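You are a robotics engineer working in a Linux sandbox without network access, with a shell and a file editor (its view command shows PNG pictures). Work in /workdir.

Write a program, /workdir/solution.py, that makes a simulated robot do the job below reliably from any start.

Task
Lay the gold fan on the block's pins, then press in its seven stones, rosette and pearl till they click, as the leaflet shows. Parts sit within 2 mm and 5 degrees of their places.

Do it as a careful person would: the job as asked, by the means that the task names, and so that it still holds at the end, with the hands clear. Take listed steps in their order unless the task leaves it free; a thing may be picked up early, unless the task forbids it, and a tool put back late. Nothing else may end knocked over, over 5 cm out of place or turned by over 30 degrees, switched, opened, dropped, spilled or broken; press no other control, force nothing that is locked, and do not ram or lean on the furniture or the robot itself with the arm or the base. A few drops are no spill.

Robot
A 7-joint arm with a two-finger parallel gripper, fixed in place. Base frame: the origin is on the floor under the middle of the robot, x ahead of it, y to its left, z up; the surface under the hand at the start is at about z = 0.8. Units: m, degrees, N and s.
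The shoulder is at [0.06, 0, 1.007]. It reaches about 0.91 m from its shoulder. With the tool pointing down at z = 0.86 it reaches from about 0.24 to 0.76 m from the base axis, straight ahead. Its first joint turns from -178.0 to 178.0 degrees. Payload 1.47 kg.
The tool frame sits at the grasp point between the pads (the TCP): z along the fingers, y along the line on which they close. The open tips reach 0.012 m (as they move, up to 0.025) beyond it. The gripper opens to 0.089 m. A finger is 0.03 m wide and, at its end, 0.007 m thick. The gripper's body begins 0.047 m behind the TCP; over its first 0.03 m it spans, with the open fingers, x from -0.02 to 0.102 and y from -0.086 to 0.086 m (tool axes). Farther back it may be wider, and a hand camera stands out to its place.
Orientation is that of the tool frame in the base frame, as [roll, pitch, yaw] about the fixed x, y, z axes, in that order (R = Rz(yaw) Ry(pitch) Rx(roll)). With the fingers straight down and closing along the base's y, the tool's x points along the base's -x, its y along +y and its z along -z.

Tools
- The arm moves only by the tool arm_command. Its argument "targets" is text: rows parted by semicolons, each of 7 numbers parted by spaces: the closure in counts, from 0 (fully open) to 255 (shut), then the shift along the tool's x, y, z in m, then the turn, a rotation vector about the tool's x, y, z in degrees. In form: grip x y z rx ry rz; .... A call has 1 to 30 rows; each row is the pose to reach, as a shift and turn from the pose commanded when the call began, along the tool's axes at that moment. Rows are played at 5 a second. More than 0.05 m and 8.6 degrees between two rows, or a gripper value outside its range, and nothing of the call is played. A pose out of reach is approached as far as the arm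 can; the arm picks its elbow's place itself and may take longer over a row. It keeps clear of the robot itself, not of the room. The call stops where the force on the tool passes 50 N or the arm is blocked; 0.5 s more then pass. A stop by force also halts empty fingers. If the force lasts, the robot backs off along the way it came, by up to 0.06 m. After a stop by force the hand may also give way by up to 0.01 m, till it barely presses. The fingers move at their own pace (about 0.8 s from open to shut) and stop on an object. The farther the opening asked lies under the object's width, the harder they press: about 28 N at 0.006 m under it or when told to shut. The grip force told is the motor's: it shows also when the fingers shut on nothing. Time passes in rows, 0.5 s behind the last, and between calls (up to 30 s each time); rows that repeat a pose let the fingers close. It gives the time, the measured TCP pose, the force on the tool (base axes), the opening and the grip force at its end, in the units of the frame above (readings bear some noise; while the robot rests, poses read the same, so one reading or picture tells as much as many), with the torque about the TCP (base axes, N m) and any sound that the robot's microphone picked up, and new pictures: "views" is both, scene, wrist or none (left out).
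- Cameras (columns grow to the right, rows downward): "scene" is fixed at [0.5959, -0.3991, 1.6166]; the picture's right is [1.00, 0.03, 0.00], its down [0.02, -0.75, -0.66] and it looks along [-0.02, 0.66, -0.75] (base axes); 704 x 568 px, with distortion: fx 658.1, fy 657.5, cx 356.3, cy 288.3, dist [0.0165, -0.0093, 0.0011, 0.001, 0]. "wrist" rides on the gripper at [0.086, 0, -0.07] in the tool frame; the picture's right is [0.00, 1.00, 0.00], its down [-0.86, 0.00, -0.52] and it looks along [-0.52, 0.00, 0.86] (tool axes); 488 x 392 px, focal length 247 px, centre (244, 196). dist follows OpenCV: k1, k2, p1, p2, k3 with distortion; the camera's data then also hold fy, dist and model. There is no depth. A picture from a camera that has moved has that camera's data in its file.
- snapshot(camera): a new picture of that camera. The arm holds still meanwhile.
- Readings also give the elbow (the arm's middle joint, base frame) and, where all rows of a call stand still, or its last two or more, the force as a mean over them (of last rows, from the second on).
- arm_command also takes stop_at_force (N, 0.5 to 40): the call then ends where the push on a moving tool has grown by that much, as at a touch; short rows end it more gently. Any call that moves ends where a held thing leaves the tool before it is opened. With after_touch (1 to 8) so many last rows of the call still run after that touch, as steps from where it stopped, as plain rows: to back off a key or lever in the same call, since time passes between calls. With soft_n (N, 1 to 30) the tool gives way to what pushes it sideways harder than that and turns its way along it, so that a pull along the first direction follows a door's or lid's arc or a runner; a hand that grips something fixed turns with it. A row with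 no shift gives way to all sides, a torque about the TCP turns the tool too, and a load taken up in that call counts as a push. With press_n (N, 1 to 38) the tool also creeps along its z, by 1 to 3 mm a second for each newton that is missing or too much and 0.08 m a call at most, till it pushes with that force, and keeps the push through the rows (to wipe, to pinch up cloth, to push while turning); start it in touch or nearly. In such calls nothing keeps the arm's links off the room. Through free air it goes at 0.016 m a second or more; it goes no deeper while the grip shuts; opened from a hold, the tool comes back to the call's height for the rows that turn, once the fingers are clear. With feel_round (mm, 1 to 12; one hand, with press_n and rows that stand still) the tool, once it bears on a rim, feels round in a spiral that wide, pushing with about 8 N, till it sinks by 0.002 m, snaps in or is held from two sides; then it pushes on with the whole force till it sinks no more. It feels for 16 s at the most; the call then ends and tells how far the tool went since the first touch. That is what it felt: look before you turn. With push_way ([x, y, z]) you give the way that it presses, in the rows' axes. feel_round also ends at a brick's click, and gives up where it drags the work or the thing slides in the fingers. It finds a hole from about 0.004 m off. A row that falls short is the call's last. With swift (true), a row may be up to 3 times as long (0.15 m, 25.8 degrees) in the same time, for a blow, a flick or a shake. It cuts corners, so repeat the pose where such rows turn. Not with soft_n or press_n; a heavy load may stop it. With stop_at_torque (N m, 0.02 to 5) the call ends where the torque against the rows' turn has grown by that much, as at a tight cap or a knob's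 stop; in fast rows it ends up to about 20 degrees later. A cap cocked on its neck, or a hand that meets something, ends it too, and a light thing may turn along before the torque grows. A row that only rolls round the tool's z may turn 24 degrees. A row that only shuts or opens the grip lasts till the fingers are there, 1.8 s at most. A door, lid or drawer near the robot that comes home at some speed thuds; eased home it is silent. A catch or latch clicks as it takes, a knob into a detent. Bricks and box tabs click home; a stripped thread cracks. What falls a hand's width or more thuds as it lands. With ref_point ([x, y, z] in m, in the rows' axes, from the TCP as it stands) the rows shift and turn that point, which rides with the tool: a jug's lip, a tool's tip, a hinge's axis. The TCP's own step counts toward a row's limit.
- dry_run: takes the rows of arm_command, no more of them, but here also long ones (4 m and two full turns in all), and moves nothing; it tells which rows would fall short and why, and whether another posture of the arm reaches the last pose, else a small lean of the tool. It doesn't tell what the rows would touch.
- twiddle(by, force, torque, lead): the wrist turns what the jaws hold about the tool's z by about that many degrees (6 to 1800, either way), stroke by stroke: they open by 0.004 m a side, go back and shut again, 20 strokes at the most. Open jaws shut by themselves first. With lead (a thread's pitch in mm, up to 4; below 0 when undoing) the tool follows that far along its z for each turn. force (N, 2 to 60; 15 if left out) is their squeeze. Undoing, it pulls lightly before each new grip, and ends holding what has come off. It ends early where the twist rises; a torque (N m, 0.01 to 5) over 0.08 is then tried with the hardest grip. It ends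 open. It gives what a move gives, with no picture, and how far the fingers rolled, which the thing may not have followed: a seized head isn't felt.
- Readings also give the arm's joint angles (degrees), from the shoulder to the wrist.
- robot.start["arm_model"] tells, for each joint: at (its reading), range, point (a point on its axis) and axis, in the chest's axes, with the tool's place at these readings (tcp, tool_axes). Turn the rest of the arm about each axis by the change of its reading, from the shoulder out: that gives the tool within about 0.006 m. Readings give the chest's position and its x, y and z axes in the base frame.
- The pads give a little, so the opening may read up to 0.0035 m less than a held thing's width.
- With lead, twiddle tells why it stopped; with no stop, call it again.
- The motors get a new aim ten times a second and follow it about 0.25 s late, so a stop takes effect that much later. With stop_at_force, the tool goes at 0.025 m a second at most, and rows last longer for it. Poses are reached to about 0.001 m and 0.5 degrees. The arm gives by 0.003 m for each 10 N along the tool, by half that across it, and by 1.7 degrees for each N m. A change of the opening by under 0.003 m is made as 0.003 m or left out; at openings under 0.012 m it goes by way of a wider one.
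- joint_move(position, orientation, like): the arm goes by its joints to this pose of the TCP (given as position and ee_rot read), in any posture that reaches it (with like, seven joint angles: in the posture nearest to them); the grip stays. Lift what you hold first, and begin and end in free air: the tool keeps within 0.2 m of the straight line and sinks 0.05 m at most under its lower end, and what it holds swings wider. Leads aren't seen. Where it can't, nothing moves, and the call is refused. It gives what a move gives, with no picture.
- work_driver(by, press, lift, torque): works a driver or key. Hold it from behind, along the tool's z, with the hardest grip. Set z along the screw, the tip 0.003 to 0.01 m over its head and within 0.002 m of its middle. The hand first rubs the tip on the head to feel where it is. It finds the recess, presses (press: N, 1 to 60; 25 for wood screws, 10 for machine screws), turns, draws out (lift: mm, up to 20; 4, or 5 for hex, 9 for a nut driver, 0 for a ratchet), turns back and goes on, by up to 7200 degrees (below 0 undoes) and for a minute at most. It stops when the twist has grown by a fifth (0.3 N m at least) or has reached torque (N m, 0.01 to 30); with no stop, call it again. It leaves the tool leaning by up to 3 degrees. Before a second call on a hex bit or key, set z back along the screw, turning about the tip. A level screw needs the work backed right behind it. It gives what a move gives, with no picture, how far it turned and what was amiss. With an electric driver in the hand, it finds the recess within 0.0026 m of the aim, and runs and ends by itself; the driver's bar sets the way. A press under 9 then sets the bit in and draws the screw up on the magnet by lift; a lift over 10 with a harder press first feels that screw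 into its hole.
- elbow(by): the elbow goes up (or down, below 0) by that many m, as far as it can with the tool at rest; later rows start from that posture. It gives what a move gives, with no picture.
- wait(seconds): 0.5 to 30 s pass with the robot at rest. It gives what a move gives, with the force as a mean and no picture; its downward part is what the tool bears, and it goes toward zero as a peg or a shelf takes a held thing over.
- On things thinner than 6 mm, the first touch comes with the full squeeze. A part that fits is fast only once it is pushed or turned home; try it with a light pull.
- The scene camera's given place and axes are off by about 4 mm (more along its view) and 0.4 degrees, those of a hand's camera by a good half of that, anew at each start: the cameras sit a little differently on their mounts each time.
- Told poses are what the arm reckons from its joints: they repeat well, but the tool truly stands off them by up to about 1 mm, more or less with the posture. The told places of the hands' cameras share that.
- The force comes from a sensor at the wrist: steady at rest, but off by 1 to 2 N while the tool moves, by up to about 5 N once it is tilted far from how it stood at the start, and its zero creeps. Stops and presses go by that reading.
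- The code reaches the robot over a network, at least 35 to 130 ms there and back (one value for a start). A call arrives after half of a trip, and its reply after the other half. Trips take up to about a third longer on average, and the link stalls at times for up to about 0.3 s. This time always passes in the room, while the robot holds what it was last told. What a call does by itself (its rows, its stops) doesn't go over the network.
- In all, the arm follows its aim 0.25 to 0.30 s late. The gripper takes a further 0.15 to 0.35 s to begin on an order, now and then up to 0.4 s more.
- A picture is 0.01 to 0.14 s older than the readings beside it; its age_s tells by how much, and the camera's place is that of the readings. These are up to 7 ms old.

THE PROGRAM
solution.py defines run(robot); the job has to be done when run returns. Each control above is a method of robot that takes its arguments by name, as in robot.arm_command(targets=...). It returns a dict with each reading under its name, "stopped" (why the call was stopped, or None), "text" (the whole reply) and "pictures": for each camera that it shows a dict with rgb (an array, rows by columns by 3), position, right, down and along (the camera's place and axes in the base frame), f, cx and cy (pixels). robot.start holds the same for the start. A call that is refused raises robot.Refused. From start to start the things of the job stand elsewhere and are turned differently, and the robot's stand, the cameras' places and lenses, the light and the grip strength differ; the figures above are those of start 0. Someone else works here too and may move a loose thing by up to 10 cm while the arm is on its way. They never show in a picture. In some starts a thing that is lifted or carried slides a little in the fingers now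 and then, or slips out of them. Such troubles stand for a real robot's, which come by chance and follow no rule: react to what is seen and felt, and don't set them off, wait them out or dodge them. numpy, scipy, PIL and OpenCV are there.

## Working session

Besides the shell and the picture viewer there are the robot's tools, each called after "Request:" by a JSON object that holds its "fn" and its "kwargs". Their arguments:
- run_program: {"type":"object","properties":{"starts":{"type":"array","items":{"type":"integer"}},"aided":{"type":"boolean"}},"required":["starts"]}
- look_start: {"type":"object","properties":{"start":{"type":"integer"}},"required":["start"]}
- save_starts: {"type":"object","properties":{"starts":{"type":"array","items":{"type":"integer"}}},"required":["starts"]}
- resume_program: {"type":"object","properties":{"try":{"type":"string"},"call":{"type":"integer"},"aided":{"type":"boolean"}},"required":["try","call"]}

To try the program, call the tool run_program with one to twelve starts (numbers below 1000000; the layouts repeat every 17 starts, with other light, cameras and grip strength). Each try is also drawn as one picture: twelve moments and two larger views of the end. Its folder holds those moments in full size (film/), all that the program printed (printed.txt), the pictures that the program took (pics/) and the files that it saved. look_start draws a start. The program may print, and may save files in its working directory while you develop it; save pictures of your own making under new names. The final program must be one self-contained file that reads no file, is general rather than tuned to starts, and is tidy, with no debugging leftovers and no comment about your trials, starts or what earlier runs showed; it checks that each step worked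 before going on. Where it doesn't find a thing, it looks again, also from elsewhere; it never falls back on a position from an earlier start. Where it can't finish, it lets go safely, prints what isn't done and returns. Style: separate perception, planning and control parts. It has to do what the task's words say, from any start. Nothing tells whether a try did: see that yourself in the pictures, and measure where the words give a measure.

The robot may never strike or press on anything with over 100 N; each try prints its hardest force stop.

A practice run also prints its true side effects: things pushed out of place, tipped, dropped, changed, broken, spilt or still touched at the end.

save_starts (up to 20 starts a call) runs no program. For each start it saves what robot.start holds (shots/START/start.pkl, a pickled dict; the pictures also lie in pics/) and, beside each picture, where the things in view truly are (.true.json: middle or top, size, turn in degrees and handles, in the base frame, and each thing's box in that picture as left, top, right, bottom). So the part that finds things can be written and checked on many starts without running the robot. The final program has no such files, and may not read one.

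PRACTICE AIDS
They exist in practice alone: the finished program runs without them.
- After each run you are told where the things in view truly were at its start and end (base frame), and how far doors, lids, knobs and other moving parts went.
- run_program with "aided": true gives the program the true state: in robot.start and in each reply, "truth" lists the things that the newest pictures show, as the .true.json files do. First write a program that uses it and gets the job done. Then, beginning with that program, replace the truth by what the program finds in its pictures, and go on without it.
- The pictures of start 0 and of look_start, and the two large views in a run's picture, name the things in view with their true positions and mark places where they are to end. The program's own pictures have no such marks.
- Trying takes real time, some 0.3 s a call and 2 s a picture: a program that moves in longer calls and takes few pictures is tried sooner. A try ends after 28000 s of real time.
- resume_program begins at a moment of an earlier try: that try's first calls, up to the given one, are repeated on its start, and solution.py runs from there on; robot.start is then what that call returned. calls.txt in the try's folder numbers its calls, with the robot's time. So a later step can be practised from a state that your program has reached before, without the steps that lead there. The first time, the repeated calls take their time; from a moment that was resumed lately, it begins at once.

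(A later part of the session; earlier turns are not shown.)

```bash
cd /workdir && cat src/1_shapes.py src/2_perception.py
```

```text
"""Assemble the fan centrepiece: fan on the pins, seven stones, rosette, pearl.

The file has four parts: shapes (what the things look like), perception (where
they are), planning (how to hold and carry them) and control (doing it).
Lengths are in metres and angles in degrees unless a name says otherwise.
"""
import functools
import itertools
from dataclasses import dataclass

import cv2
import numpy as np
from scipy.ndimage import map_coordinates
from scipy.optimize import least_squares
from scipy.spatial.transform import Rotation

# =============================================================================
# Shapes
# =============================================================================

MM = 1e-3
UP = np.array([0.0, 0.0, 1.0])


def turn(*rotation_vector):
    return Rotation.from_rotvec(rotation_vector, degrees=True).as_matrix()


def wrap(angle, period=360.0):
    return (angle + period / 2) % period - period / 2


def heading(vector):
    return float(np.degrees(np.arctan2(vector[1], vector[0])))


def unit(vectors):
    return vectors / np.maximum(np.linalg.norm(vectors, axis=-1, keepdims=True), 1e-12)


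class Pose:
    """A rigid placement; a @ b chains two, pose(points) maps points outwards."""

    def __init__(self, position=(0.0, 0.0, 0.0), axes=np.eye(3)):
        self.position = np.array(position, float)
        self.axes = np.array(axes, float)

    @classmethod
    def flat(cls, position, yaw=0.0):
        return cls(position, turn(0, 0, yaw))

    def __call__(self, points):
        return np.asarray(points) @ self.axes.T + self.position

    def __matmul__(self, other):
        return Pose(self(other.position), self.axes @ other.axes)

    def local(self, points):
        return (np.asarray(points) - self.position) @ self.axes

    def inverse(self):
        return Pose(self.local(np.zeros(3)), self.axes.T)

    def shifted(self, shift):
        return Pose(self.position + shift, self.axes)

    def varied(self, change):
        """Shifted along and turned about its own axes by the six numbers."""
        return self @ Pose(change[:3], turn(*change[3:]))

    @property
    def yaw(self):
        return heading(self.axes[:, 0])

    @property
    def tilt(self):
        return float(np.degrees(np.arccos(np.clip(self.axes[2, 2], -1, 1))))

    @property
    def angle(self):
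        return float(np.degrees(Rotation.from_matrix(self.axes).magnitude()))


def lathe(profile, centre=(0.0, 0.0), sides=36):
    """Corner points of a solid of revolution, from (radius, height) pairs in mm."""
    angle = np.arange(sides) * 2 * np.pi / sides
    return MM * np.array([[centre[0] + r * np.cos(a), centre[1] + r * np.sin(a), z]
                          for r, z in profile for a in angle])


def box(xs, ys, zs):
    """Corner points of a box, from its bounds in mm."""
    return MM * np.array(list(itertools.product(xs, ys, zs)), float)


def inset(points, corners):
    """How far points lie inside a box, seen from above; negative outside it."""
    low, high = corners.min(axis=0)[:2], corners.max(axis=0)[:2]
    outside = np.maximum(low - points[..., :2], points[..., :2] - high)
    return -np.linalg.norm(np.maximum(outside, 0), axis=-1) - np.minimum(outside.max(axis=-1), 0)


@dataclass(frozen=True, eq=False)
class Kind:
    """A sort of part. Its origin is the middle of its foot."""
    name: str
    hue: float          # of its coloured portion, in the log-chroma plane
    saturation: tuple   # the range that counts as that colour
    solids: tuple       # convex pieces of the coloured portion
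    body: np.ndarray    # points that bound the whole part
    radius: float       # where the fingers hold it
    height: float
    grip_height: float  # of the point on its axis that the pads are to cover
    period: float = 0   # its shape repeats after this turn; 0 if it is round


def cabochon(name, hue, radius, height, saturation=(0.28, 9), fringe=0.2, grip_height=7.8):
    """A domed stone, from sizes in mm; its colour ends by the fringe short of its edge."""
    arc, side = np.linspace(0, np.pi / 2, 8), radius - fringe
    dome = zip(side * np.cos(arc), height - 0.86 * radius * (1 - np.sin(arc)))
    solid = lathe([(side - 0.9, 0), (side, 0.9), *dome])
    body = lathe([(radius, 0), (radius, height - 0.8 * radius), (0.8 * radius, height - 0.3 * radius),
                  (0.3 * radius, height)], sides=12)
    return Kind(name, hue, saturation, (solid,), body, radius * MM, height * MM, grip_height * MM)


# The fan's sockets, from end to end: centre and radius in mm in the fan's frame.
SOCKETS = [((52 * np.sin(np.radians(24 * index)), 52 * np.cos(np.radians(24 * index))), 9.5 - abs(index))
           for index in range(-3, 4)]
PLATE_TOP, RIM_TOP = 4 * MM, 6.3 * MM
EYELETS = [((x, -8.05), 6.7) for x in (-58, 58)]
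HUB = ((0, 0), 13)


def beyond(points, discs):
    """How far points lie beside the nearest of some discs, seen from above."""
    return np.min([np.linalg.norm(points[..., :2] - np.multiply(centre, MM), axis=-1) - radius * MM
                   for centre, radius in discs], axis=0)


def beyond_plate(points):
    """How far points in the fan's frame lie beside its plate."""
    half_disc = np.maximum(beyond(points, [((0, 0), 63)]), -4.2 * MM - points[..., 1])
    return np.minimum(half_disc, beyond(points, [HUB, *EYELETS]))


def fan_solids():
    rim = np.linspace(-0.0697, np.pi + 0.0697, 48)
    plate = MM * np.array([[59.9 * np.cos(a), 59.9 * np.sin(a), z] for z in (0, 3.7) for a in rim])
    solids = [lathe([(radius, 0), (radius, 3.55)], centre) for centre, radius in EYELETS]
    solids += [plate, lathe([(HUB[1], 0), (HUB[1], 3.7)]), lathe([(8, 3.7), (8, 13), (7, 14)])]
    solids += [lathe([(radius + 3.42, 0), (radius + 3.42, 3.7), (radius + 1.8, 6.3)], centre)
               for centre, radius in SOCKETS]
    return tuple(solids)


def fan_underside():
    disc = lathe([(radius, 0) for radius in range(8, 65, 8)], sides=48)
    return disc[beyond_plate(disc) < 4 * MM]


GOLD_HUE = -77
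RED = cabochon("red stone", 6, 9.5, 16)
PURPLE = cabochon("purple stone", 53, 8.5, 15.3)
BLUE = cabochon("blue stone", 113, 7.5, 14.7)
GREEN = cabochon("green stone", -149, 6.5, 14)
PEARL = cabochon("pearl", 10, 7, 13.4, saturation=(0.065, 0.3), fringe=0, grip_height=6.7)
ROSETTE = Kind("rosette", GOLD_HUE, (0.2, 9), (lathe([(8.75, 10.5), (8.75, 12.3)]),),
               lathe([(16, 0), (8, 0), (16, 9), (8.75, 12)], sides=16), 16 * MM, 12 * MM, 5 * MM, period=30)
FAN = Kind("fan", GOLD_HUE, (0.25, 9), fan_solids(), fan_underside(), 8 * MM, 14 * MM, 8.3 * MM, period=360)
SMALL_KINDS = (RED, PURPLE, BLUE, GREEN, PEARL, ROSETTE)

# The block's origin is on its top, where the middle of the fan's post comes.
BLOCK_HEIGHT = 20 * MM
BLOCK = box((-80, 80), (-29.8, 78.3), (-20, -0.7))
BLOCK_TOP = BLOCK[1::2]
PINS = MM * np.array([[-58.0, -8, 0], [58, -8, 0]])
PIN_RADIUS, PIN_HEIGHT = 3 * MM, 10 * MM
SNAP_TRAVEL = 1.2 * MM   # a part rests this far over its place until it is pressed home
MAT_HEIGHT = 3 * MM
MAT = box((-130, 130), (-60, 60), (-3, 0))
# The leaflet's origin is the middle of its foot; it leans back along its y.
LEAFLET_FACE = MM * np.array([[x, y, z] for y, z in ((-3.3, 6), (146.5, 265)) for x in (-210.5, 210.5)])
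LEAFLET = np.vstack([LEAFLET_FACE, box((-210.5, 210.5), (-3.3, 190), (0, 0))])
TABLE_Z = 0.8
# Round the block, which is screwed to the bench: where the hand has room, the bench's top,
# and where parts may be put down well away from its edges.
HAND_AREA = box((-320, 620), (-380, 190), (0, 0))
BENCH_AREA = box((-258, 538), (-196, 213), (0, 0))
SPARE_AREA = box((-220, 380), (-165, 100), (0, 0))

# The leaflet's steps after the first: each part, and its foot's place in the fan's frame.
ROSETTE_SEAT, PEARL_SEAT = 7.8 * MM, 16.9 * MM
SETTINGS = [((RED, PURPLE, BLUE, GREEN)[abs(index)], MM * np.array([*SOCKETS[3 + index][0], 3.0]))
            for index in (0, 1, -1, 2, -2, 3, -3)]
SETTINGS += [(ROSETTE, UP * ROSETTE_SEAT), (PEARL, UP * PEARL_SEAT)]

# The hand, in the tool's frame.
CAMERA_MOUNT = Pose((85.75 * MM, 0, -71.2 * MM), turn(0, -31.17, 0) @ turn(0, 0, 90))
FULL_OPENING = 89 * MM


def tip_reach(opening):
    """How far the fingertips lie beyond the TCP; the fingers swing on links."""
    link = 55 * MM
    return 25.3 * MM - link + np.sqrt(link ** 2 - (opening / 2 - 8 * MM) ** 2)


def finger_boxes(opening):
    """Pad and holder of each finger."""
    inner, tip = opening / 2 / MM, tip_reach(opening) / MM
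    return [box((-15, 15), (side * inner, side * (inner + thick)), (tip - 45, tip - back))
            for side in (-1, 1) for thick, back in ((7, 0), (17, 13))]


def link_boxes(opening):
    """The links between the fingers and the gripper's body."""
    inner, tip = opening / 2 / MM, tip_reach(opening) / MM
    return [box((-20, 20), (side * inner, side * (inner + wide)), (tip - 75, tip - back))
            for side in (-1, 1) for wide, back in ((22, 30), (44, 48))]


BODY_BOXES = [box((-38, 38), (-56, 56), (-150, -47)),    # gripper
              box((20, 110), (-22, 22), (-110, -47)),    # camera
              box((-68, -38), (-26, 26), (-145, -77)),   # connector box
              box((-55, 55), (-55, 55), (-300, -150))]   # wrist


# =============================================================================
# Perception
# =============================================================================

def hue_axis(hue):
    return np.array([np.cos(np.radians(hue)), np.sin(np.radians(hue))])


def patches(mask, smallest):
    """The outer contours of a mask's patches, in pixel coordinates."""
    contours, tree = cv2.findContours(mask, cv2.RETR_CCOMP, cv2.CHAIN_APPROX_NONE)
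    return [contour[:, 0].astype(np.float32) + 0.5 for index, contour in enumerate(contours)
            if tree[0, index, 3] < 0 and cv2.contourArea(contour) >= smallest]


class View:
    """One picture, white-balanced, with the camera that took it."""

    def __init__(self, picture, opening=None, mount_error=Pose()):
        left, _, right = np.linalg.svd(np.c_[picture["right"], picture["down"], picture["along"]])
        self.told = Pose(picture["position"], left @ right)
        self.camera = self.told @ mount_error
        self.tool = self.told @ CAMERA_MOUNT.inverse()
        self.opening = opening
        self.focal = np.array([picture["f"], picture.get("fy", picture["f"])])
        self.centre = np.array([picture["cx"], picture["cy"]])
        self.radial = np.asarray(picture.get("dist", (0, 0)))[:2]

        rgb = cv2.GaussianBlur(np.asarray(picture["rgb"], np.float32), (0, 0), 0.5)
        self.shape = rgb.shape[:2]
        smooth = cv2.GaussianBlur(rgb, (0, 0), 0.7)
        ratios = np.log(smooth[..., ::2] + 8) - np.log(smooth[..., 1:2] + 8)
        cast = self._colour_cast(ratios[(smooth[..., 1] > 50) & (smooth[..., 1] < 220)][::7])
        ratios -= cast
        self.hue = np.degrees(np.arctan2(ratios[..., 1], ratios[..., 0]))
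        self.saturation = np.linalg.norm(ratios, axis=2)
        self.chroma = (rgb[..., ::2] + 8) * np.exp(-cast) - (rgb[..., 1:2] + 8)
        self.light = rgb.mean(axis=2)

    @staticmethod
    def _colour_cast(ratios):
        """The commonest near-grey colour is taken to be grey."""
        cast = np.zeros(2, np.float32)
        for reach in (0.2, 0.12, 0.07):
            near = ratios[np.linalg.norm(ratios - cast, axis=1) < reach]
            if len(near):
                cast = np.median(near, axis=0)
        return cast

    def _distortion(self, plane):
        square = np.minimum((plane ** 2).sum(axis=-1, keepdims=True), 1.0)
        return 1 + self.radial[0] * square + self.radial[1] * square ** 2

    def project(self, points, camera=None):
        inside = (camera or self.camera).local(points)
        plane = inside[..., :2] / np.maximum(inside[..., 2:], 5 * MM)
        return plane * self._distortion(plane) * self.focal + self.centre

    def on_level(self, pixels, z):
        """Where the pixels' rays meet the height z."""
        plane = (np.asarray(pixels) - self.centre) / self.focal
        plane = plane / self._distortion(plane)
        rays = np.concatenate([plane, np.ones_like(plane[..., :1])], -1) @ self.camera.axes.T
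        length = (z - self.camera.position[2]) / np.minimum(rays[..., 2:], -1e-3)
        return self.camera.position + rays * length

    def silhouette(self, solids, scale=1, grow=0):
        """The mask that convex solids (in the base frame) cover."""
        mask = np.zeros(np.multiply(self.shape, scale), np.uint8)
        for solid in solids:
            corners = np.clip(self.project(solid) * scale - 0.5, -2e4, 2e4)
            cv2.fillConvexPoly(mask, cv2.convexHull(np.round(corners * 16).astype(np.int32)), 1, shift=4)
        return cv2.dilate(mask, np.ones((2 * grow + 1,) * 2, np.uint8)) if grow else mask

    def hidden(self, solids=(), grow=2):
        """The mask of what the fingers and the given solids cover."""
        hand = [] if self.opening is None else finger_boxes(self.opening) + link_boxes(self.opening)
        return self.silhouette([self.tool(piece) for piece in hand] + list(solids), grow=grow)

    def coloured(self, hue, saturation, spread=22):
        return ((np.abs(wrap(self.hue - hue)) < spread) & (self.saturation > saturation[0])
                & (self.saturation < saturation[1])).astype(np.uint8)

    def tone(self, look):
        """An image in which things that look "dark", "bright" or "gold" stand high; gold may glare white."""
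        if look == "gold":
            return self.chroma @ hue_axis(GOLD_HUE) + 1.2 * np.maximum(self.light - 190, 0)
        return self.light if look == "bright" else -self.light

    def gold(self):
        """The mask of gold, with the glare that it surrounds."""
        mask = self.coloured(GOLD_HUE - 8, FAN.saturation, 30)
        hulls = np.zeros_like(mask)
        for patch in patches(cv2.dilate(mask, np.ones((5, 5), np.uint8)), 300):
            cv2.fillConvexPoly(hulls, cv2.convexHull(patch.astype(np.int32)), 1)
        return mask | (hulls & (self.light > 215))

    def tint(self, hue):
        """How strongly thin marks differ from their surroundings by this hue."""
        levels = np.clip(self.chroma + 128.5, 0, 255).astype(np.uint8)
        tint = self.chroma + 128 - np.dstack([cv2.medianBlur(levels[..., c].copy(), 35) for c in (0, 1)])
        off = wrap(np.degrees(np.arctan2(tint[..., 1], tint[..., 0])) - hue)
        return np.linalg.norm(tint, axis=2) * (np.abs(off) < 28)

    def sample(self, image, pixels, order=1, outside=0.0):
        return map_coordinates(image, [pixels[..., 1] - 0.5, pixels[..., 0] - 0.5],
                               order=order, cval=outside)

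    def from_above(self, image, frame, half_size, step, outside=0.0):
        """The image as it lies on the frame's x-y plane (columns along x, rows along y)."""
        xs, ys = (np.arange(-round(h / step), round(h / step) + 1) * step for h in half_size)
        grid = np.stack([*np.meshgrid(xs, ys), np.zeros((len(ys), len(xs)))], -1)
< truncated lines 341-639 >
...k, operation, np.ones((3, 3), np.uint8))
        return patches(mask, 14)

    if kind is ROSETTE:
        tint = view.tint(kind.hue)
        return (cleaned(tint > 9, cv2.MORPH_CLOSE) + cleaned(tint > 24, cv2.MORPH_CLOSE)
                + cleaned(tint > 7.5, cv2.MORPH_DILATE, cv2.MORPH_CLOSE))
    if kind is PEARL:
        pink, usual = view.coloured(kind.hue, kind.saturation, 28), np.median(view.light[hidden == 0])
        masks = [pink & (view.light > 0.8 * usual), pink & (view.light > 0.45 * usual), pink | (view.light > 215)]
        return [patch for mask in masks for patch in cleaned(mask, cv2.MORPH_OPEN, cv2.MORPH_CLOSE)
                if view.sample(pink, patch, order=0).mean() > 0.25]
    return cleaned(view.coloured(kind.hue, kind.saturation), cv2.MORPH_CLOSE)


def stands_out(view, kind, pose):
    """Whether a coloured patch has the surroundings that such a part would have."""
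    def circle(image, radius, height):
        return view.sample(image, view.project(pose(lathe([(radius, height)], sides=24))))

    if kind is ROSETTE:   # a gold ring on a white body
        gold = view.chroma @ hue_axis(GOLD_HUE)
        ring = np.percentile(np.max([circle(gold, radius, 11.5) for radius in (7, 8, 9)], axis=0), 40)
        beside = max(np.percentile(circle(gold, 14, 9), 75), circle(gold, 2.5, 11.5).min())
        return ring > beside + 3 and np.median(circle(view.saturation, 14, 9)) < 0.25
    return (pose.position[2] > TABLE_Z + BLOCK_HEIGHT / 2
            or np.percentile(circle(view.saturation, 2.3 * kind.radius / MM, kind.height / MM / 2), 40) < 0.25)


def spot_small(view, kind, surface_of, behind=()):
    """(score, pose) of each patch that looks like a part of this kind standing on something.

    surface_of(view, pixel, height) gives the level of what stands under a pixel.
    """
    def match(patch):
        pixel, solid = hull_centre(patch), kind.solids[0]
        pose = centred_on(view, solid, pixel, Pose(UP * surface_of(view, pixel, solid[:, 2].mean())))
        return overlap(patch + 0.5 * unit(patch - pixel), view.project(pose(solid))), pose

    matches, found = [], []
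    for patch in coloured_patches(view, kind, view.hidden(behind, grow=2 * (kind is ROSETTE))):
        whole = match(patch)
        split = 0.3 < whole[0] < 0.6 and len(patch) > 60 and kind not in (ROSETTE, PEARL)
        pair = [match(half) for half in halves(patch)] if split else []
        matches += pair if pair and min(score for score, _ in pair) > 0.65 else [whole]
    for score, pose in sorted(matches, key=lambda pair: -pair[0]):
        apart = all(np.linalg.norm(pose.position - other.position) > kind.radius for _, other in found)
        if score > 0.5 and apart and stands_out(view, kind, pose):
            found.append((score, pose))
    return found


def petal_yaw(view, rosette):
    """The rosette's turn, such that its x axis passes between two petals."""
    angle = np.radians(np.arange(0, 360, 1.5))
    hidden, light = view.hidden(), np.log(view.light + 8)
    radius = (15.6 - 0.9 * np.cos(12 * angle)) * MM
    rim = np.c_[radius * np.cos(angle), radius * np.sin(angle), np.full(len(angle), 6 * MM)]

    def edge_strength(yaw):
        pixels = view.project(Pose.flat(rosette.position, yaw)(rim))
        across = 0.7 * unit(np.roll(pixels, 1, 0) - np.roll(pixels, -1, 0))[:, ::-1] * (1, -1)
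        step = view.sample(light, pixels + across) - view.sample(light, pixels - across)
        return (np.tanh(np.abs(step) / 0.15) * (view.sample(hidden, pixels, order=0, outside=1) == 0)).sum()

    yaws = np.arange(0, 30, 2.5)
    wave = sum(edge_strength(yaw) * np.exp(12j * np.radians(yaw)) for yaw in yaws)
    return float(np.degrees(np.angle(wave)) / 12)


# --- What is known about the workplace -----------------------------------------

@dataclass(eq=False)
class Part:
    kind: Kind
    pose: Pose
    trust: float = 1.0      # grows with each sighting, falls when it is missed
    distance: float = 1.0   # of the camera that gave its pose

    @property
    def grip_point(self):
        return self.pose(UP * self.kind.grip_height)

    @property
    def bottom(self):
        return self.pose.position[2] if self.pose.tilt <= 3 else self.body()[:, 2].min()

    def solids(self):
        return [self.pose(solid) for solid in self.kind.solids]

    def body(self):
        return self.pose(self.kind.body)


def resting(part, bench, tilt=0.0, direction=0.0):
    """The part's pose if it rests where it is with its top tipped in that direction."""
    axes = turn(0, 0, direction) @ turn(0, tilt, 0)
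    tipped = Part(part.kind, Pose(part.grip_point - axes @ UP * part.kind.grip_height, axes))
    return tipped.pose.shifted(UP * (bench.level(part.grip_point) - tipped.bottom))


def measure_stone(views, part, bench):
    """A stone may stand upright, propped on an edge or on its head, or lie on its side or its shoulder."""
    def fit_as(tilt, direction, freedom, doubt):
        fit = fit_part(views, part.kind, resting(part, bench, tilt, direction), freedom, behind)
        afloat = bench.afloat(Part(part.kind, fit.pose))
        return fit.closeness - doubt - min((afloat / (8 * MM)) ** 2, 0.25), fit

    def best(options):
        return max(options, key=lambda option: option[0])

    behind = [] if bench.on_block(part) else [bench.block(BLOCK_TOP)]
    height = 3 if len(views) > 1 else 0
    options = [fit_as(0, 0, (3, 3, height / 3, 0, 0, 0), 0)]
    if options[0][0] < 0.8:
        free = (height, 3, 3, 10, 0, 0)
        lying = best(fit_as(100, direction, free, 0) for direction in range(0, 360, 30))[1]
        options += [fit_as(tilt, heading(lying.pose.axes[:, 2]), free, 0.04) for tilt in (90, 112)]
    if options[0][0] < 0.8 and height:
        options += [fit_as(tilt, 0, (3, 3, height, 0, 0, 0), doubt) for tilt, doubt in ((0, 0.02), (180, 0.06))]
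        propped = fit_as(0, 0, (3, 3, height, 15, 15, 0), 0.07)
        options += [propped] if propped[1].pose.tilt > 10 else []
    return best(options)[1]


def measure_rosette(views, part, bench):
    """The rosette may lie flat or lean on something."""
    fit = fit_part(views, ROSETTE, resting(part, bench), (3, 3, 1 if len(views) > 1 else 0, 0, 0, 0))
    if fit.support < 0.55:
        leaning = max((fit_part(views, ROSETTE, resting(part, bench, 22, direction), (3, 3, 4, 10, 10, 0))
                       for direction in range(0, 360, 45)), key=lambda other: other.support)
        if leaning.support > fit.support + 0.12 and leaning.pose.tilt > 12:
            return leaning
    fit.pose = Pose.flat(fit.pose.position, petal_yaw(views[-1], fit.pose))
    return fit


def measure_fan(views, part, bench):
    """The fan may lie flat or lean on something."""
    fit = fit_fan(views, part.pose, (4, 4, 1, 1, 1, 3))
    if fit.support < 0.85:
        leaning = max((fit_fan(views, part.pose.varied((0, 0, 0, *tip, 0)), (8, 8, 10, 10, 10, 5))
                       for tip in itertools.product((-12, 0, 12), repeat=2)), key=lambda other: other.support)
        if leaning.support > fit.support + 0.1:
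            return leaning
    return fit


def measure(views, part, bench):
    """Fit a loose part to close views, the first of them from above."""
    fit = {FAN: measure_fan, ROSETTE: measure_rosette}.get(part.kind, measure_stone)(views, part, bench)
    afloat = bench.afloat(Part(part.kind, fit.pose))
    if afloat < 3.5 * MM:
        fit.pose = fit.pose.shifted(-UP * afloat)
    return fit


def measure_held(view, held, turned):
    """Fit a held part; the pads fix it across the fingers only. turned says that it may have turned in them."""
    guess = view.tool @ held.pose
    if held.kind is FAN:
        return fit_fan([view], guess, (3, 3, 2, 3, 3, 3))
    fit = fit_part([view], held.kind, Pose.flat(guess.position, view.tool.yaw), (1.0, 0.3, 0.6, 0, 0, 0))
    twist = wrap(petal_yaw(view, fit.pose) - guess.yaw, 30) if turned and held.kind is ROSETTE else 0
    # A part that has slid down the pads looks as if it had moved towards the camera's side.
    ray, forward = unit(fit.pose.position - view.camera.position), view.tool.axes[:, 0]
    drift = max((fit.pose.position - guess.position) @ forward, 0)
    fit.pose = Pose(fit.pose.position - ray * drift / (ray @ forward), turn(0, 0, twist) @ guess.axes)
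    return fit


def turned_round(block):
    return block @ Pose.flat(2 * BLOCK.mean(axis=0) * (1, 1, 0), 180)


def facing_robot(block):
    return block if block.axes[:, 1] @ block.position > 0 else turned_round(block)


class Bench:
    """The things on the bench, as last seen."""

    def __init__(self, block):
        self.block = block
        self.frame = facing_robot(block)   # x along the bench, y away from the robot
        self.leaflet = self.mat = None
        self.loose, self.seated = [], []

    @property
    def fan(self):
        return next((part for part in self.seated + self.loose if part.kind is FAN), None)

    def level(self, points):
        """The height of the surface under points."""
        z = TABLE_Z
        for pose, solid in ((self.mat, MAT), (self.block, BLOCK)):
            if pose:
                z = np.where(inset(pose.local(points), solid) > 0, pose.position[2], z)
        if self.seated:
            flat = self.fan.pose.local(points)
            capped = any(part.kind is ROSETTE for part in self.seated)
            hub_radius, hub_top = (ROSETTE.radius, PEARL_SEAT) if capped else (FAN.radius, ROSETTE_SEAT)
            z = z + np.select([np.linalg.norm(flat[..., :2], axis=-1) < hub_radius,
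                               np.abs(beyond(flat, SOCKETS) - 1.8 * MM) < 1.2 * MM, beyond_plate(flat) < 0],
                              [hub_top + SNAP_TRAVEL, RIM_TOP, PLATE_TOP])
        return z

    def surface_of(self, view, pixel, height):
        """The level of what stands under a pixel, which shows a point this high over it."""
        on_block = np.array([PEARL_SEAT + SNAP_TRAVEL, ROSETTE_SEAT + SNAP_TRAVEL, PLATE_TOP, 0])
        for z in (*(self.block.position[2] + on_block), TABLE_Z + MAT_HEIGHT):
            if self.level(view.on_level(pixel, z + height)) >= z - MM:
                return z
        return TABLE_Z

    def afloat(self, part):
        """How far a part hangs over all that it could rest on; negative if it is sunk under it."""
        levels = self.level(part.body())
        return part.bottom - np.clip(part.bottom, levels.min(), levels.max())

    def on_block(self, part):
        return part.grip_point[2] > self.block.position[2]

    def stands_level(self, part):
        """Whether the part stands upright rather than propped on an edge."""
        foot = part.pose.position
        core, sole = (self.level(foot + lathe([(radius, 0)], sides=12)) for radius in (2, part.kind.radius / MM - 1.5))
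        return part.pose.tilt < 8 and abs(foot[2] - core.min()) < 2 * MM and sole.max() < core.min() + MM

    def covers(self, kind=None):
        """Solids in front of which no part of this kind is looked for."""
        solids = [solid for part in self.seated if part.kind is kind for solid in part.solids()]
        if kind is ROSETTE and self.fan:
            solids += map(self.fan.pose, FAN.solids[:len(EYELETS)] if self.seated else FAN.solids)
        return solids + ([self.leaflet(LEAFLET)] if self.leaflet else [])

    def lacks(self, kind):
        """Whether a part of this kind is unaccounted for."""
        wanted = [FAN, *(other for other, _ in SETTINGS)].count(kind)
        return sum(part.kind is kind and part.trust > 0.3 for part in self.seated + self.loose) < wanted

    def note_fan(self, view):
        """Bring the loose fan up to date with a view; gives it if it shows."""
        score, pose = spot_fan(view, TABLE_Z, self.covers())
        if pose and inset(self.block.local(pose.position), BLOCK) > -0.05:
            score, pose = max((score, pose), spot_fan(view, self.block.position[2], self.covers()),
                              key=lambda pair: pair[0])
        if score < 0.7 or inset(self.frame.local(pose.position), BENCH_AREA) < 0:
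            return None
        if not self.fan:
            self.loose.append(Part(FAN, pose))
        self.fan.pose = pose
        return self.fan

    def note(self, view):
        """Bring the small loose parts up to date with a view; gives those that show."""
        sighted = []
        for kind in SMALL_KINDS:
            for score, pose in spot_small(view, kind, self.surface_of, self.covers(kind)):
                distance = np.linalg.norm(pose.position - view.camera.position)
                if inset(self.frame.local(pose.position), BENCH_AREA) < 0 or distance > 0.55:
                    continue
                part = self.nearest(kind, pose.position, 12 * MM)
                if not part and self.on_block(Part(kind, pose)) and not self.lacks(kind):
                    continue
                if not part:
                    part = Part(kind, pose, trust=0.0)
                    self.loose.append(part)
                part.trust = min(part.trust + score ** 3, 2.0)
                if distance < part.distance + 0.02 or np.linalg.norm(pose.position - part.pose.position) > 6 * MM:
                    part.pose, part.distance = pose, distance
                sighted.append(part)
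        hidden = view.hidden([self.block(BLOCK), *self.covers()], grow=8)
        for part in self.loose:
            middle = part.pose(UP * part.kind.height / 2)
            if (part.kind in SMALL_KINDS and part not in sighted and np.linalg.norm(middle - view.camera.position) < 0.35
                    and not view.sample(hidden, view.project(middle[None]), order=0, outside=1)[0]):
                part.trust /= 3
        self.loose = [part for part in self.loose if part.trust > 0.1]
        return sighted

    def forget(self, part):
        self.loose = [other for other in self.loose if other is not part]

    def nearest(self, kind, point, within):
        near = [part for part in self.loose
                if part.kind is kind and np.linalg.norm((part.pose.position - point)[:2]) < within]
        return min(near, key=lambda part: np.linalg.norm(part.pose.position - point), default=None)

    def neighbour(self, part):
        """The nearest other loose part, if it is close enough to be in the fingers' way."""
        def distance(other):
            return np.linalg.norm(other.grip_point - part.grip_point) - other.kind.radius

        return min((other for other in self.loose if other is not part and distance(other) < 0.04),
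                   key=distance, default=None)

    def likeliest(self, kind, point):
        """The part of a kind to take next: one that has fallen on the block, else the nearest sure one."""
        return max((part for part in self.loose if part.kind is kind), default=None,
                   key=lambda part: (self.on_block(part), min(part.trust, 0.8),
                                     -np.linalg.norm(part.pose.position - point)))
```

```bash
cd /workdir && sed -n 110,420p src/2_perception.py
```

```text
    def from_above(self, image, frame, half_size, step, outside=0.0):
        """The image as it lies on the frame's x-y plane (columns along x, rows along y)."""
        xs, ys = (np.arange(-round(h / step), round(h / step) + 1) * step for h in half_size)
        grid = np.stack([*np.meshgrid(xs, ys), np.zeros((len(ys), len(xs)))], -1)
        return self.sample(image.astype(np.float32), self.project(frame(grid)), outside=outside)


# --- Fitting a known shape to its edges --------------------------------------

@dataclass
class Edges:
    """Points of a shape's outline, with the edge found for each in a view."""
    points: np.ndarray
    pixels: np.ndarray
    normals: np.ndarray
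    sought: int

    def misfit(self, view, pose, camera=None):
        return ((view.project(pose(self.points), camera) - self.pixels) * self.normals).sum(axis=1)


@dataclass
class Fit:
    pose: Pose
    support: float     # the share of the visible outline that lies on an edge
    count: int         # and how many points that is
    shares: list       # the support in each view that the shape is not hidden from
    closeness: float   # a smooth form of the support, for comparing poses
    edges: list


def outline(view, solids, pose, spacing=1.5):
    """Evenly spaced points (in the shape's frame) of its outline, their pixels and normals."""
    points, normals = [], []
    for solid in solids:
        pixels = view.project(pose(solid))
        ring = cv2.convexHull(pixels.astype(np.float32), returnPoints=False)[:, 0]
        ring = np.append(ring, ring[0])
        sides = np.diff(pixels[ring], axis=0)
        run = np.r_[0, np.cumsum(np.linalg.norm(sides, axis=1))]
        marks = np.arange(spacing / 2, run[-1], max(spacing, run[-1] / 600))
        side = np.searchsorted(run, marks) - 1
        share = ((marks - run[side]) / (run[side + 1] - run[side]))[:, None]
        points.append(solid[ring[side]] * (1 - share) + solid[ring[side + 1]] * share)
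        normals.append(unit(sides[side][:, ::-1] * (1, -1)))
    points, normals = np.vstack(points), np.vstack(normals)
    pixels = view.project(pose(points))
    keep = np.ones(len(points), bool)
    if len(solids) > 1:
        body = view.silhouette([pose(solid) for solid in solids], scale=4)
        for out in (0.45, 2.5):
            keep &= view.sample(body, (pixels + out * normals) * 4, order=0) == 0
    return points[keep], pixels[keep], normals[keep]


def find_edges(view, solids, pose, look, hidden, reach, lowest):
    """Search across the outline for where the shape's look ends.

    look is a hue or the name of a tone. Outline points under the height lowest are
    left out: the foot of a shiny wall mirrors the ground and has no clear edge.
    """
    points, pixels, normals = outline(view, solids, pose)
    keep = points[:, 2] >= lowest
    for out in (-2, 0, 2):
        keep &= view.sample(hidden, pixels + out * normals, order=0, outside=1) == 0
    points, pixels, normals = points[keep], pixels[keep], normals[keep]
    steps = np.arange(-reach - 0.75, reach + 0.76, 0.25)
    across = pixels[:, None] + steps[:, None] * normals[:, None]
    if isinstance(look, str):
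        profile = view.sample(view.tone(look), across, order=3)
    else:
        colours = np.stack([view.sample(view.chroma[..., c], across, order=3) for c in (0, 1)], -1)
        own = hue_axis(look)
        strength = np.maximum((colours[:, :len(steps) // 2] @ own).max(axis=1, initial=0), 8)
        contrast = unit(strength[:, None] * own - colours[:, -4:].mean(axis=1))
        profile = (colours * contrast[:, None]).sum(axis=2)
    fall = profile[:, :-4] - profile[:, 4:]
    peak = np.clip(fall.argmax(axis=1), 1, fall.shape[1] - 2)
    before, top, after = (fall[np.arange(len(peak)), peak + k] for k in (-1, 0, 1))
    offset = steps[peak + 2] + 0.125 * (before - after) / np.minimum(before - 2 * top + after, -1e-6)
    found = (top > 2.5) & (top >= before) & (top >= after)
    return Edges(points[found], (pixels + offset[:, None] * normals)[found], normals[found], len(points))


def fit_shape(views, solids, guess, look, freedom, reaches=(6, 4, 2.5, 2), behind=(), lowest=-1.0):
    """Move a shape from its guess until its outline lies on the views' edges.

    freedom says how far the guess may be off along (mm) and about (degrees) the
    shape's own axes; behind lists solids that may hide it.
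    """
    scale = np.multiply(freedom, (MM, MM, MM, 1, 1, 1))
    masks = [view.hidden(behind) for view in views]
    change = np.zeros(6)
    for reach in reaches:
        edges = [find_edges(view, solids, guess.varied(change * scale), look, mask, reach, lowest)
                 for view, mask in zip(views, masks)]

        def misfit(trial):
            pose = guess.varied(trial * scale)
            return np.concatenate([found.misfit(view, pose) for view, found in zip(views, edges)])

        for tolerance in (reach / 2, reach / 4, reach / 6, reach / 6):
            errors = misfit(change)
            slopes = np.stack([misfit(change + step) - errors for step in 0.01 * np.eye(6)], 1) / 0.01
            weighted = slopes / (1 + (errors[:, None] / tolerance) ** 2)
            change -= np.linalg.solve(weighted.T @ slopes + np.eye(6), weighted.T @ errors + change)
    pose = guess.varied(change * scale)
    errors = [np.abs(found.misfit(view, pose)) for view, found in zip(views, edges)]
    counts, sought = [int((each < 0.7).sum()) for each in errors], [max(found.sought, 1) for found in edges]
    closeness = (1 / (1 + (np.concatenate(errors) / 0.8) ** 2)).sum() / sum(sought)
    shares = [count / total for count, total in zip(counts, sought) if total > 8]
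    return Fit(pose, sum(counts) / sum(sought), sum(counts), shares, closeness, edges)


def fit_fan(views, guess, freedom, behind=(), look="gold"):
    return fit_shape(views, FAN.solids, guess, look, freedom, (8, 5, 3, 2, 2), behind, lowest=3.4 * MM)


def fit_part(views, kind, guess, freedom, behind=()):
    return fit_shape(views, kind.solids, guess, kind.hue, freedom, (7, 4, 3, 2), behind)


def fit_block(views, guess, freedom, behind=()):
    return fit_shape(views, [BLOCK], guess, "dark", freedom, (12, 7, 4, 2, 2), behind, lowest=-0.8 * MM)


def calibrate_mount(views, fits):
    """The hand camera's error on its mount, from views of the fan lying still.

    Also gives the fan's pose and the largest shift that any view needs to agree.
    """
    mount_scale = np.array([2 * MM] * 3 + [0.25] * 3)
    fan_scale = np.array([10 * MM, 10 * MM, 0.05 * MM, 0.05, 0.05, 5])
    arm_scale = np.array([0.3 * MM] * 3 + [0.05] * 3)
    middle = np.mean([fit.pose.position for fit in fits], axis=0)
    fan = Pose.flat((*middle[:2], TABLE_Z), fits[0].pose.yaw)
    if np.mean([fit.pose.tilt for fit in fits]) > 1:
        fan_scale[2:5] = 3 * MM, 3, 3

    def unpack(values):
        return (Pose().varied(values[:6] * mount_scale), fan.varied(values[6:12] * fan_scale),
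                values[12:].reshape(-1, 6) * arm_scale)

    def misfit(values):
        mount, pose, slacks = unpack(values)
        return np.concatenate([fit.edges[0].misfit(view, pose.varied(slack), view.told @ mount)
                               for view, fit, slack in zip(views, fits, slacks)] + [0.3 * values])

    values = least_squares(misfit, np.zeros(12 + 6 * len(views))).x
    mount, pose, slacks = unpack(least_squares(misfit, values, loss="soft_l1", f_scale=0.3).x)
    return mount, pose, float(np.linalg.norm(slacks[:, :3], axis=1).max())


# --- Finding things ------------------------------------------------------------

def overlap(first, second):
    """Intersection over union of two point sets' convex hulls."""
    first, second = (cv2.convexHull(np.float32(points)) for points in (first, second))
    shared = cv2.intersectConvexConvex(first, second)[0]
    return shared / max(cv2.contourArea(first) + cv2.contourArea(second) - shared, 1e-6)


def hull_centre(pixels):
    moments = cv2.moments(cv2.convexHull(np.float32(pixels)))
    return np.array([moments["m10"], moments["m01"]]) / max(moments["m00"], 1e-6)


def centred_on(view, solid, pixel, pose):
    """The pose, slid level until the solid's silhouette is centred on the pixel."""
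    z = pose(solid)[:, 2].mean()
    pose = pose.shifted(view.on_level(pixel, z) - pose(solid).mean(axis=0))
    for _ in range(2):
        pose = pose.shifted(view.on_level(pixel, z) - view.on_level(hull_centre(view.project(pose(solid))), z))
    return pose


def spot_blocks(view):
    """(score, pose) of each brown patch that is shaped like the block; either end may be the front."""
    mask = cv2.morphologyEx(view.coloured(-32, (0.11, 0.9), 26), cv2.MORPH_OPEN, np.ones((3, 3), np.uint8))
    found = []
    for patch in patches(mask, 400):
        ground = view.on_level(patch, TABLE_Z + BLOCK_HEIGHT / 2)
        _, (width, depth), angle = cv2.minAreaRect(np.float32(ground[:, :2] / MM))
        pose = Pose.flat((0, 0, TABLE_Z + BLOCK_HEIGHT), angle if width > depth else angle + 90)
        pose = centred_on(view, BLOCK, hull_centre(patch), pose)
        score = overlap(patch, view.project(pose(BLOCK)))
        if score > 0.72:
            found.append((score, pose))
    return found


def best_block(views):
    found = [(score, pose) for view in views for score, pose in spot_blocks(view)
             if 0.3 < np.linalg.norm(pose.position[:2]) < 0.85]
    return max(found, key=lambda pair: pair[0])[1] if found else None


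def pins_to_front(view, block):
    """The block's pose, turned end for end if its pins show at the other side."""
    def roughness(pose):
        spots = [view.from_above(np.log(view.light + 8), pose.shifted(pose.axes @ (pin + UP * PIN_HEIGHT / 2)),
                                 (6 * MM, 6 * MM), 0.5 * MM) for pin in PINS]
        return min(spot.std() for spot in spots)

    return max((block, turned_round(block)), key=roughness)


def spot_fan(view, z, behind=()):
    """(score, pose) of the best match of the fan's outline to the gold in a view."""
    step, half = 2 * MM, 50
    mask = view.gold() & (1 - view.hidden(behind))
    template = np.zeros((2 * half + 1,) * 2, np.float32)
    for solid in FAN.solids:
        cv2.fillConvexPoly(template, cv2.convexHull(np.round(solid[:, :2] / step + half).astype(np.int32)), 1)
    best = (0.0, None)
    for patch in patches(mask, 150):
        ground = view.on_level(patch, z + PLATE_TOP)
        if not 3000 < cv2.contourArea(np.float32(ground[:, :2] / MM)) < 14000:
            continue
        frame = Pose(ground.mean(axis=0))
        gold = view.from_above(mask, frame, (0.15, 0.15), step)
        for yaw in range(0, 360, 3):
            turned = cv2.warpAffine(template, cv2.getRotationMatrix2D((half, half), -yaw, 1), template.shape)
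            shared = cv2.matchTemplate(gold, turned, cv2.TM_CCORR)
            _, most, _, place = cv2.minMaxLoc(shared)
            score = most / (gold.sum() + turned.sum() - most)
            if score > best[0]:
                shift = (np.array(place) + half - len(gold) // 2) * step
                best = (score, Pose.flat((*(frame.position[:2] + shift), z), yaw))
    return best


def match_outline(views, frame, half_size, segments, yaws):
    """Where a bright flat shape lies on the frame's plane: (score, pose).

    segments are (start, end, weight) of its edges, which have the bright side on their left.
    """
    step, total, seen = 2 * MM, 0, 0
    for view in views:
        light = view.from_above(np.where(view.hidden(), np.nan, np.log(view.light + 8)),
                                frame, half_size, step, outside=np.nan)
        slope = np.stack(np.gradient(cv2.GaussianBlur(light, (7, 7), 1.2))[::-1], -1)
        slope /= np.maximum(np.linalg.norm(slope, axis=2, keepdims=True), 0.06)
        total, seen = total + np.nan_to_num(slope), seen + np.isfinite(slope)
    slope = np.float32(total / np.maximum(seen, 1))
    half = int(max(np.linalg.norm(end) for segment in segments for end in segment[:2]) / step) + 2
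    best = (0.0, None)
    for yaw in yaws:
        kernel, length = np.zeros((2 * half + 1, 2 * half + 1, 2), np.float32), 0
        for start, end, weight in segments:
            count = int(np.linalg.norm(np.subtract(end, start)) / step)
            line = np.linspace(start, end, count) @ turn(0, 0, yaw)[:2, :2].T
            columns, rows = np.round(line / step).astype(int).T + half
            np.add.at(kernel, (rows, columns), weight * unit(line[-1] - line[0])[::-1] * (-1, 1))
            length += count * (weight > 0)
        score = sum(cv2.filter2D(slope[..., c], -1, kernel[..., c], borderType=cv2.BORDER_CONSTANT)
                    for c in (0, 1)) / length
        _, most, _, place = cv2.minMaxLoc(score)
        if most > best[0]:
            shift = (np.array(place) - np.array(score.shape[::-1]) // 2) * step
            best = (most, frame @ Pose.flat((*shift, 0), yaw))
    return best


def find_leaflet(views, block):
    """The leaflet stands beside the block; its white foot is a straight edge on the table."""
    half, past = LEAFLET[:, 0].max(), 0.04
    foot = [((-half, 0), (half, 0), 1), ((-half - past, 0), (-half, 0), -1), ((half, 0), (half + past, 0), -1)]
    frame = block @ Pose(BLOCK.mean(axis=0) * (1, 1, 0) - UP * BLOCK_HEIGHT)
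    score, pose = match_outline(views, frame, (0.7, 0.13), foot, np.arange(-20, 20.1, 0.5))
    if score < 0.3:
        return None
    fit = fit_shape(views, [LEAFLET_FACE], pose, "bright", (20, 5, 1, 0.5, 0, 1), (24, 12, 6, 3, 2))
    dbg('leaflet fit', fit.support, fit.count)
    return Pose.flat((*fit.pose.position[:2], TABLE_Z), fit.pose.yaw) if fit.support > 0.4 else None


def find_mat(views, block):
    corners = [(-0.13, -0.06), (0.13, -0.06), (0.13, 0.06), (-0.13, 0.06)]
    sides = [(corners[k - 1], corners[k], 1) for k in range(4)]
    frame = block.shifted(UP * (MAT_HEIGHT - BLOCK_HEIGHT))
    score, pose = match_outline(views, frame, (0.6, 0.3), sides, np.arange(-30, 30.1, 1.5))
    if score < 0.4:
        return None
    return fit_shape(views, [MAT], pose, "bright", (5, 5, 0, 0, 0, 2), (4, 2.5, 2), lowest=-0.1 * MM).pose


def halves(patch):
    """A patch cut across its longer way; two stones of one colour may touch."""
    offsets = patch - hull_centre(patch)
    side = offsets @ np.linalg.svd(offsets, full_matrices=False)[2][0] > 0
    return patch[side], patch[~side]


def coloured_patches(view, kind, hidden):
    """The patches that have a kind's colour.

    The rosette's thin ring and the pale pearl change much with the light, so each has several masks.
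    """
    def cleaned(mask, *operations):
        mask = mask & (1 - hidden)
        for operation in operations:
            mask = cv2.morphologyEx(mask, operation, np.ones((3, 3), np.uint8))
        return patches(mask, 14)

    if kind is ROSETTE:
        tint = view.tint(kind.hue)
        return (cleaned(tint > 9, cv2.MORPH_CLOSE) + cleaned(tint > 24, cv2.MORPH_CLOSE)
                + cleaned(tint > 7.5, cv2.MORPH_DILATE, cv2.MORPH_CLOSE))
    if kind is PEARL:
```

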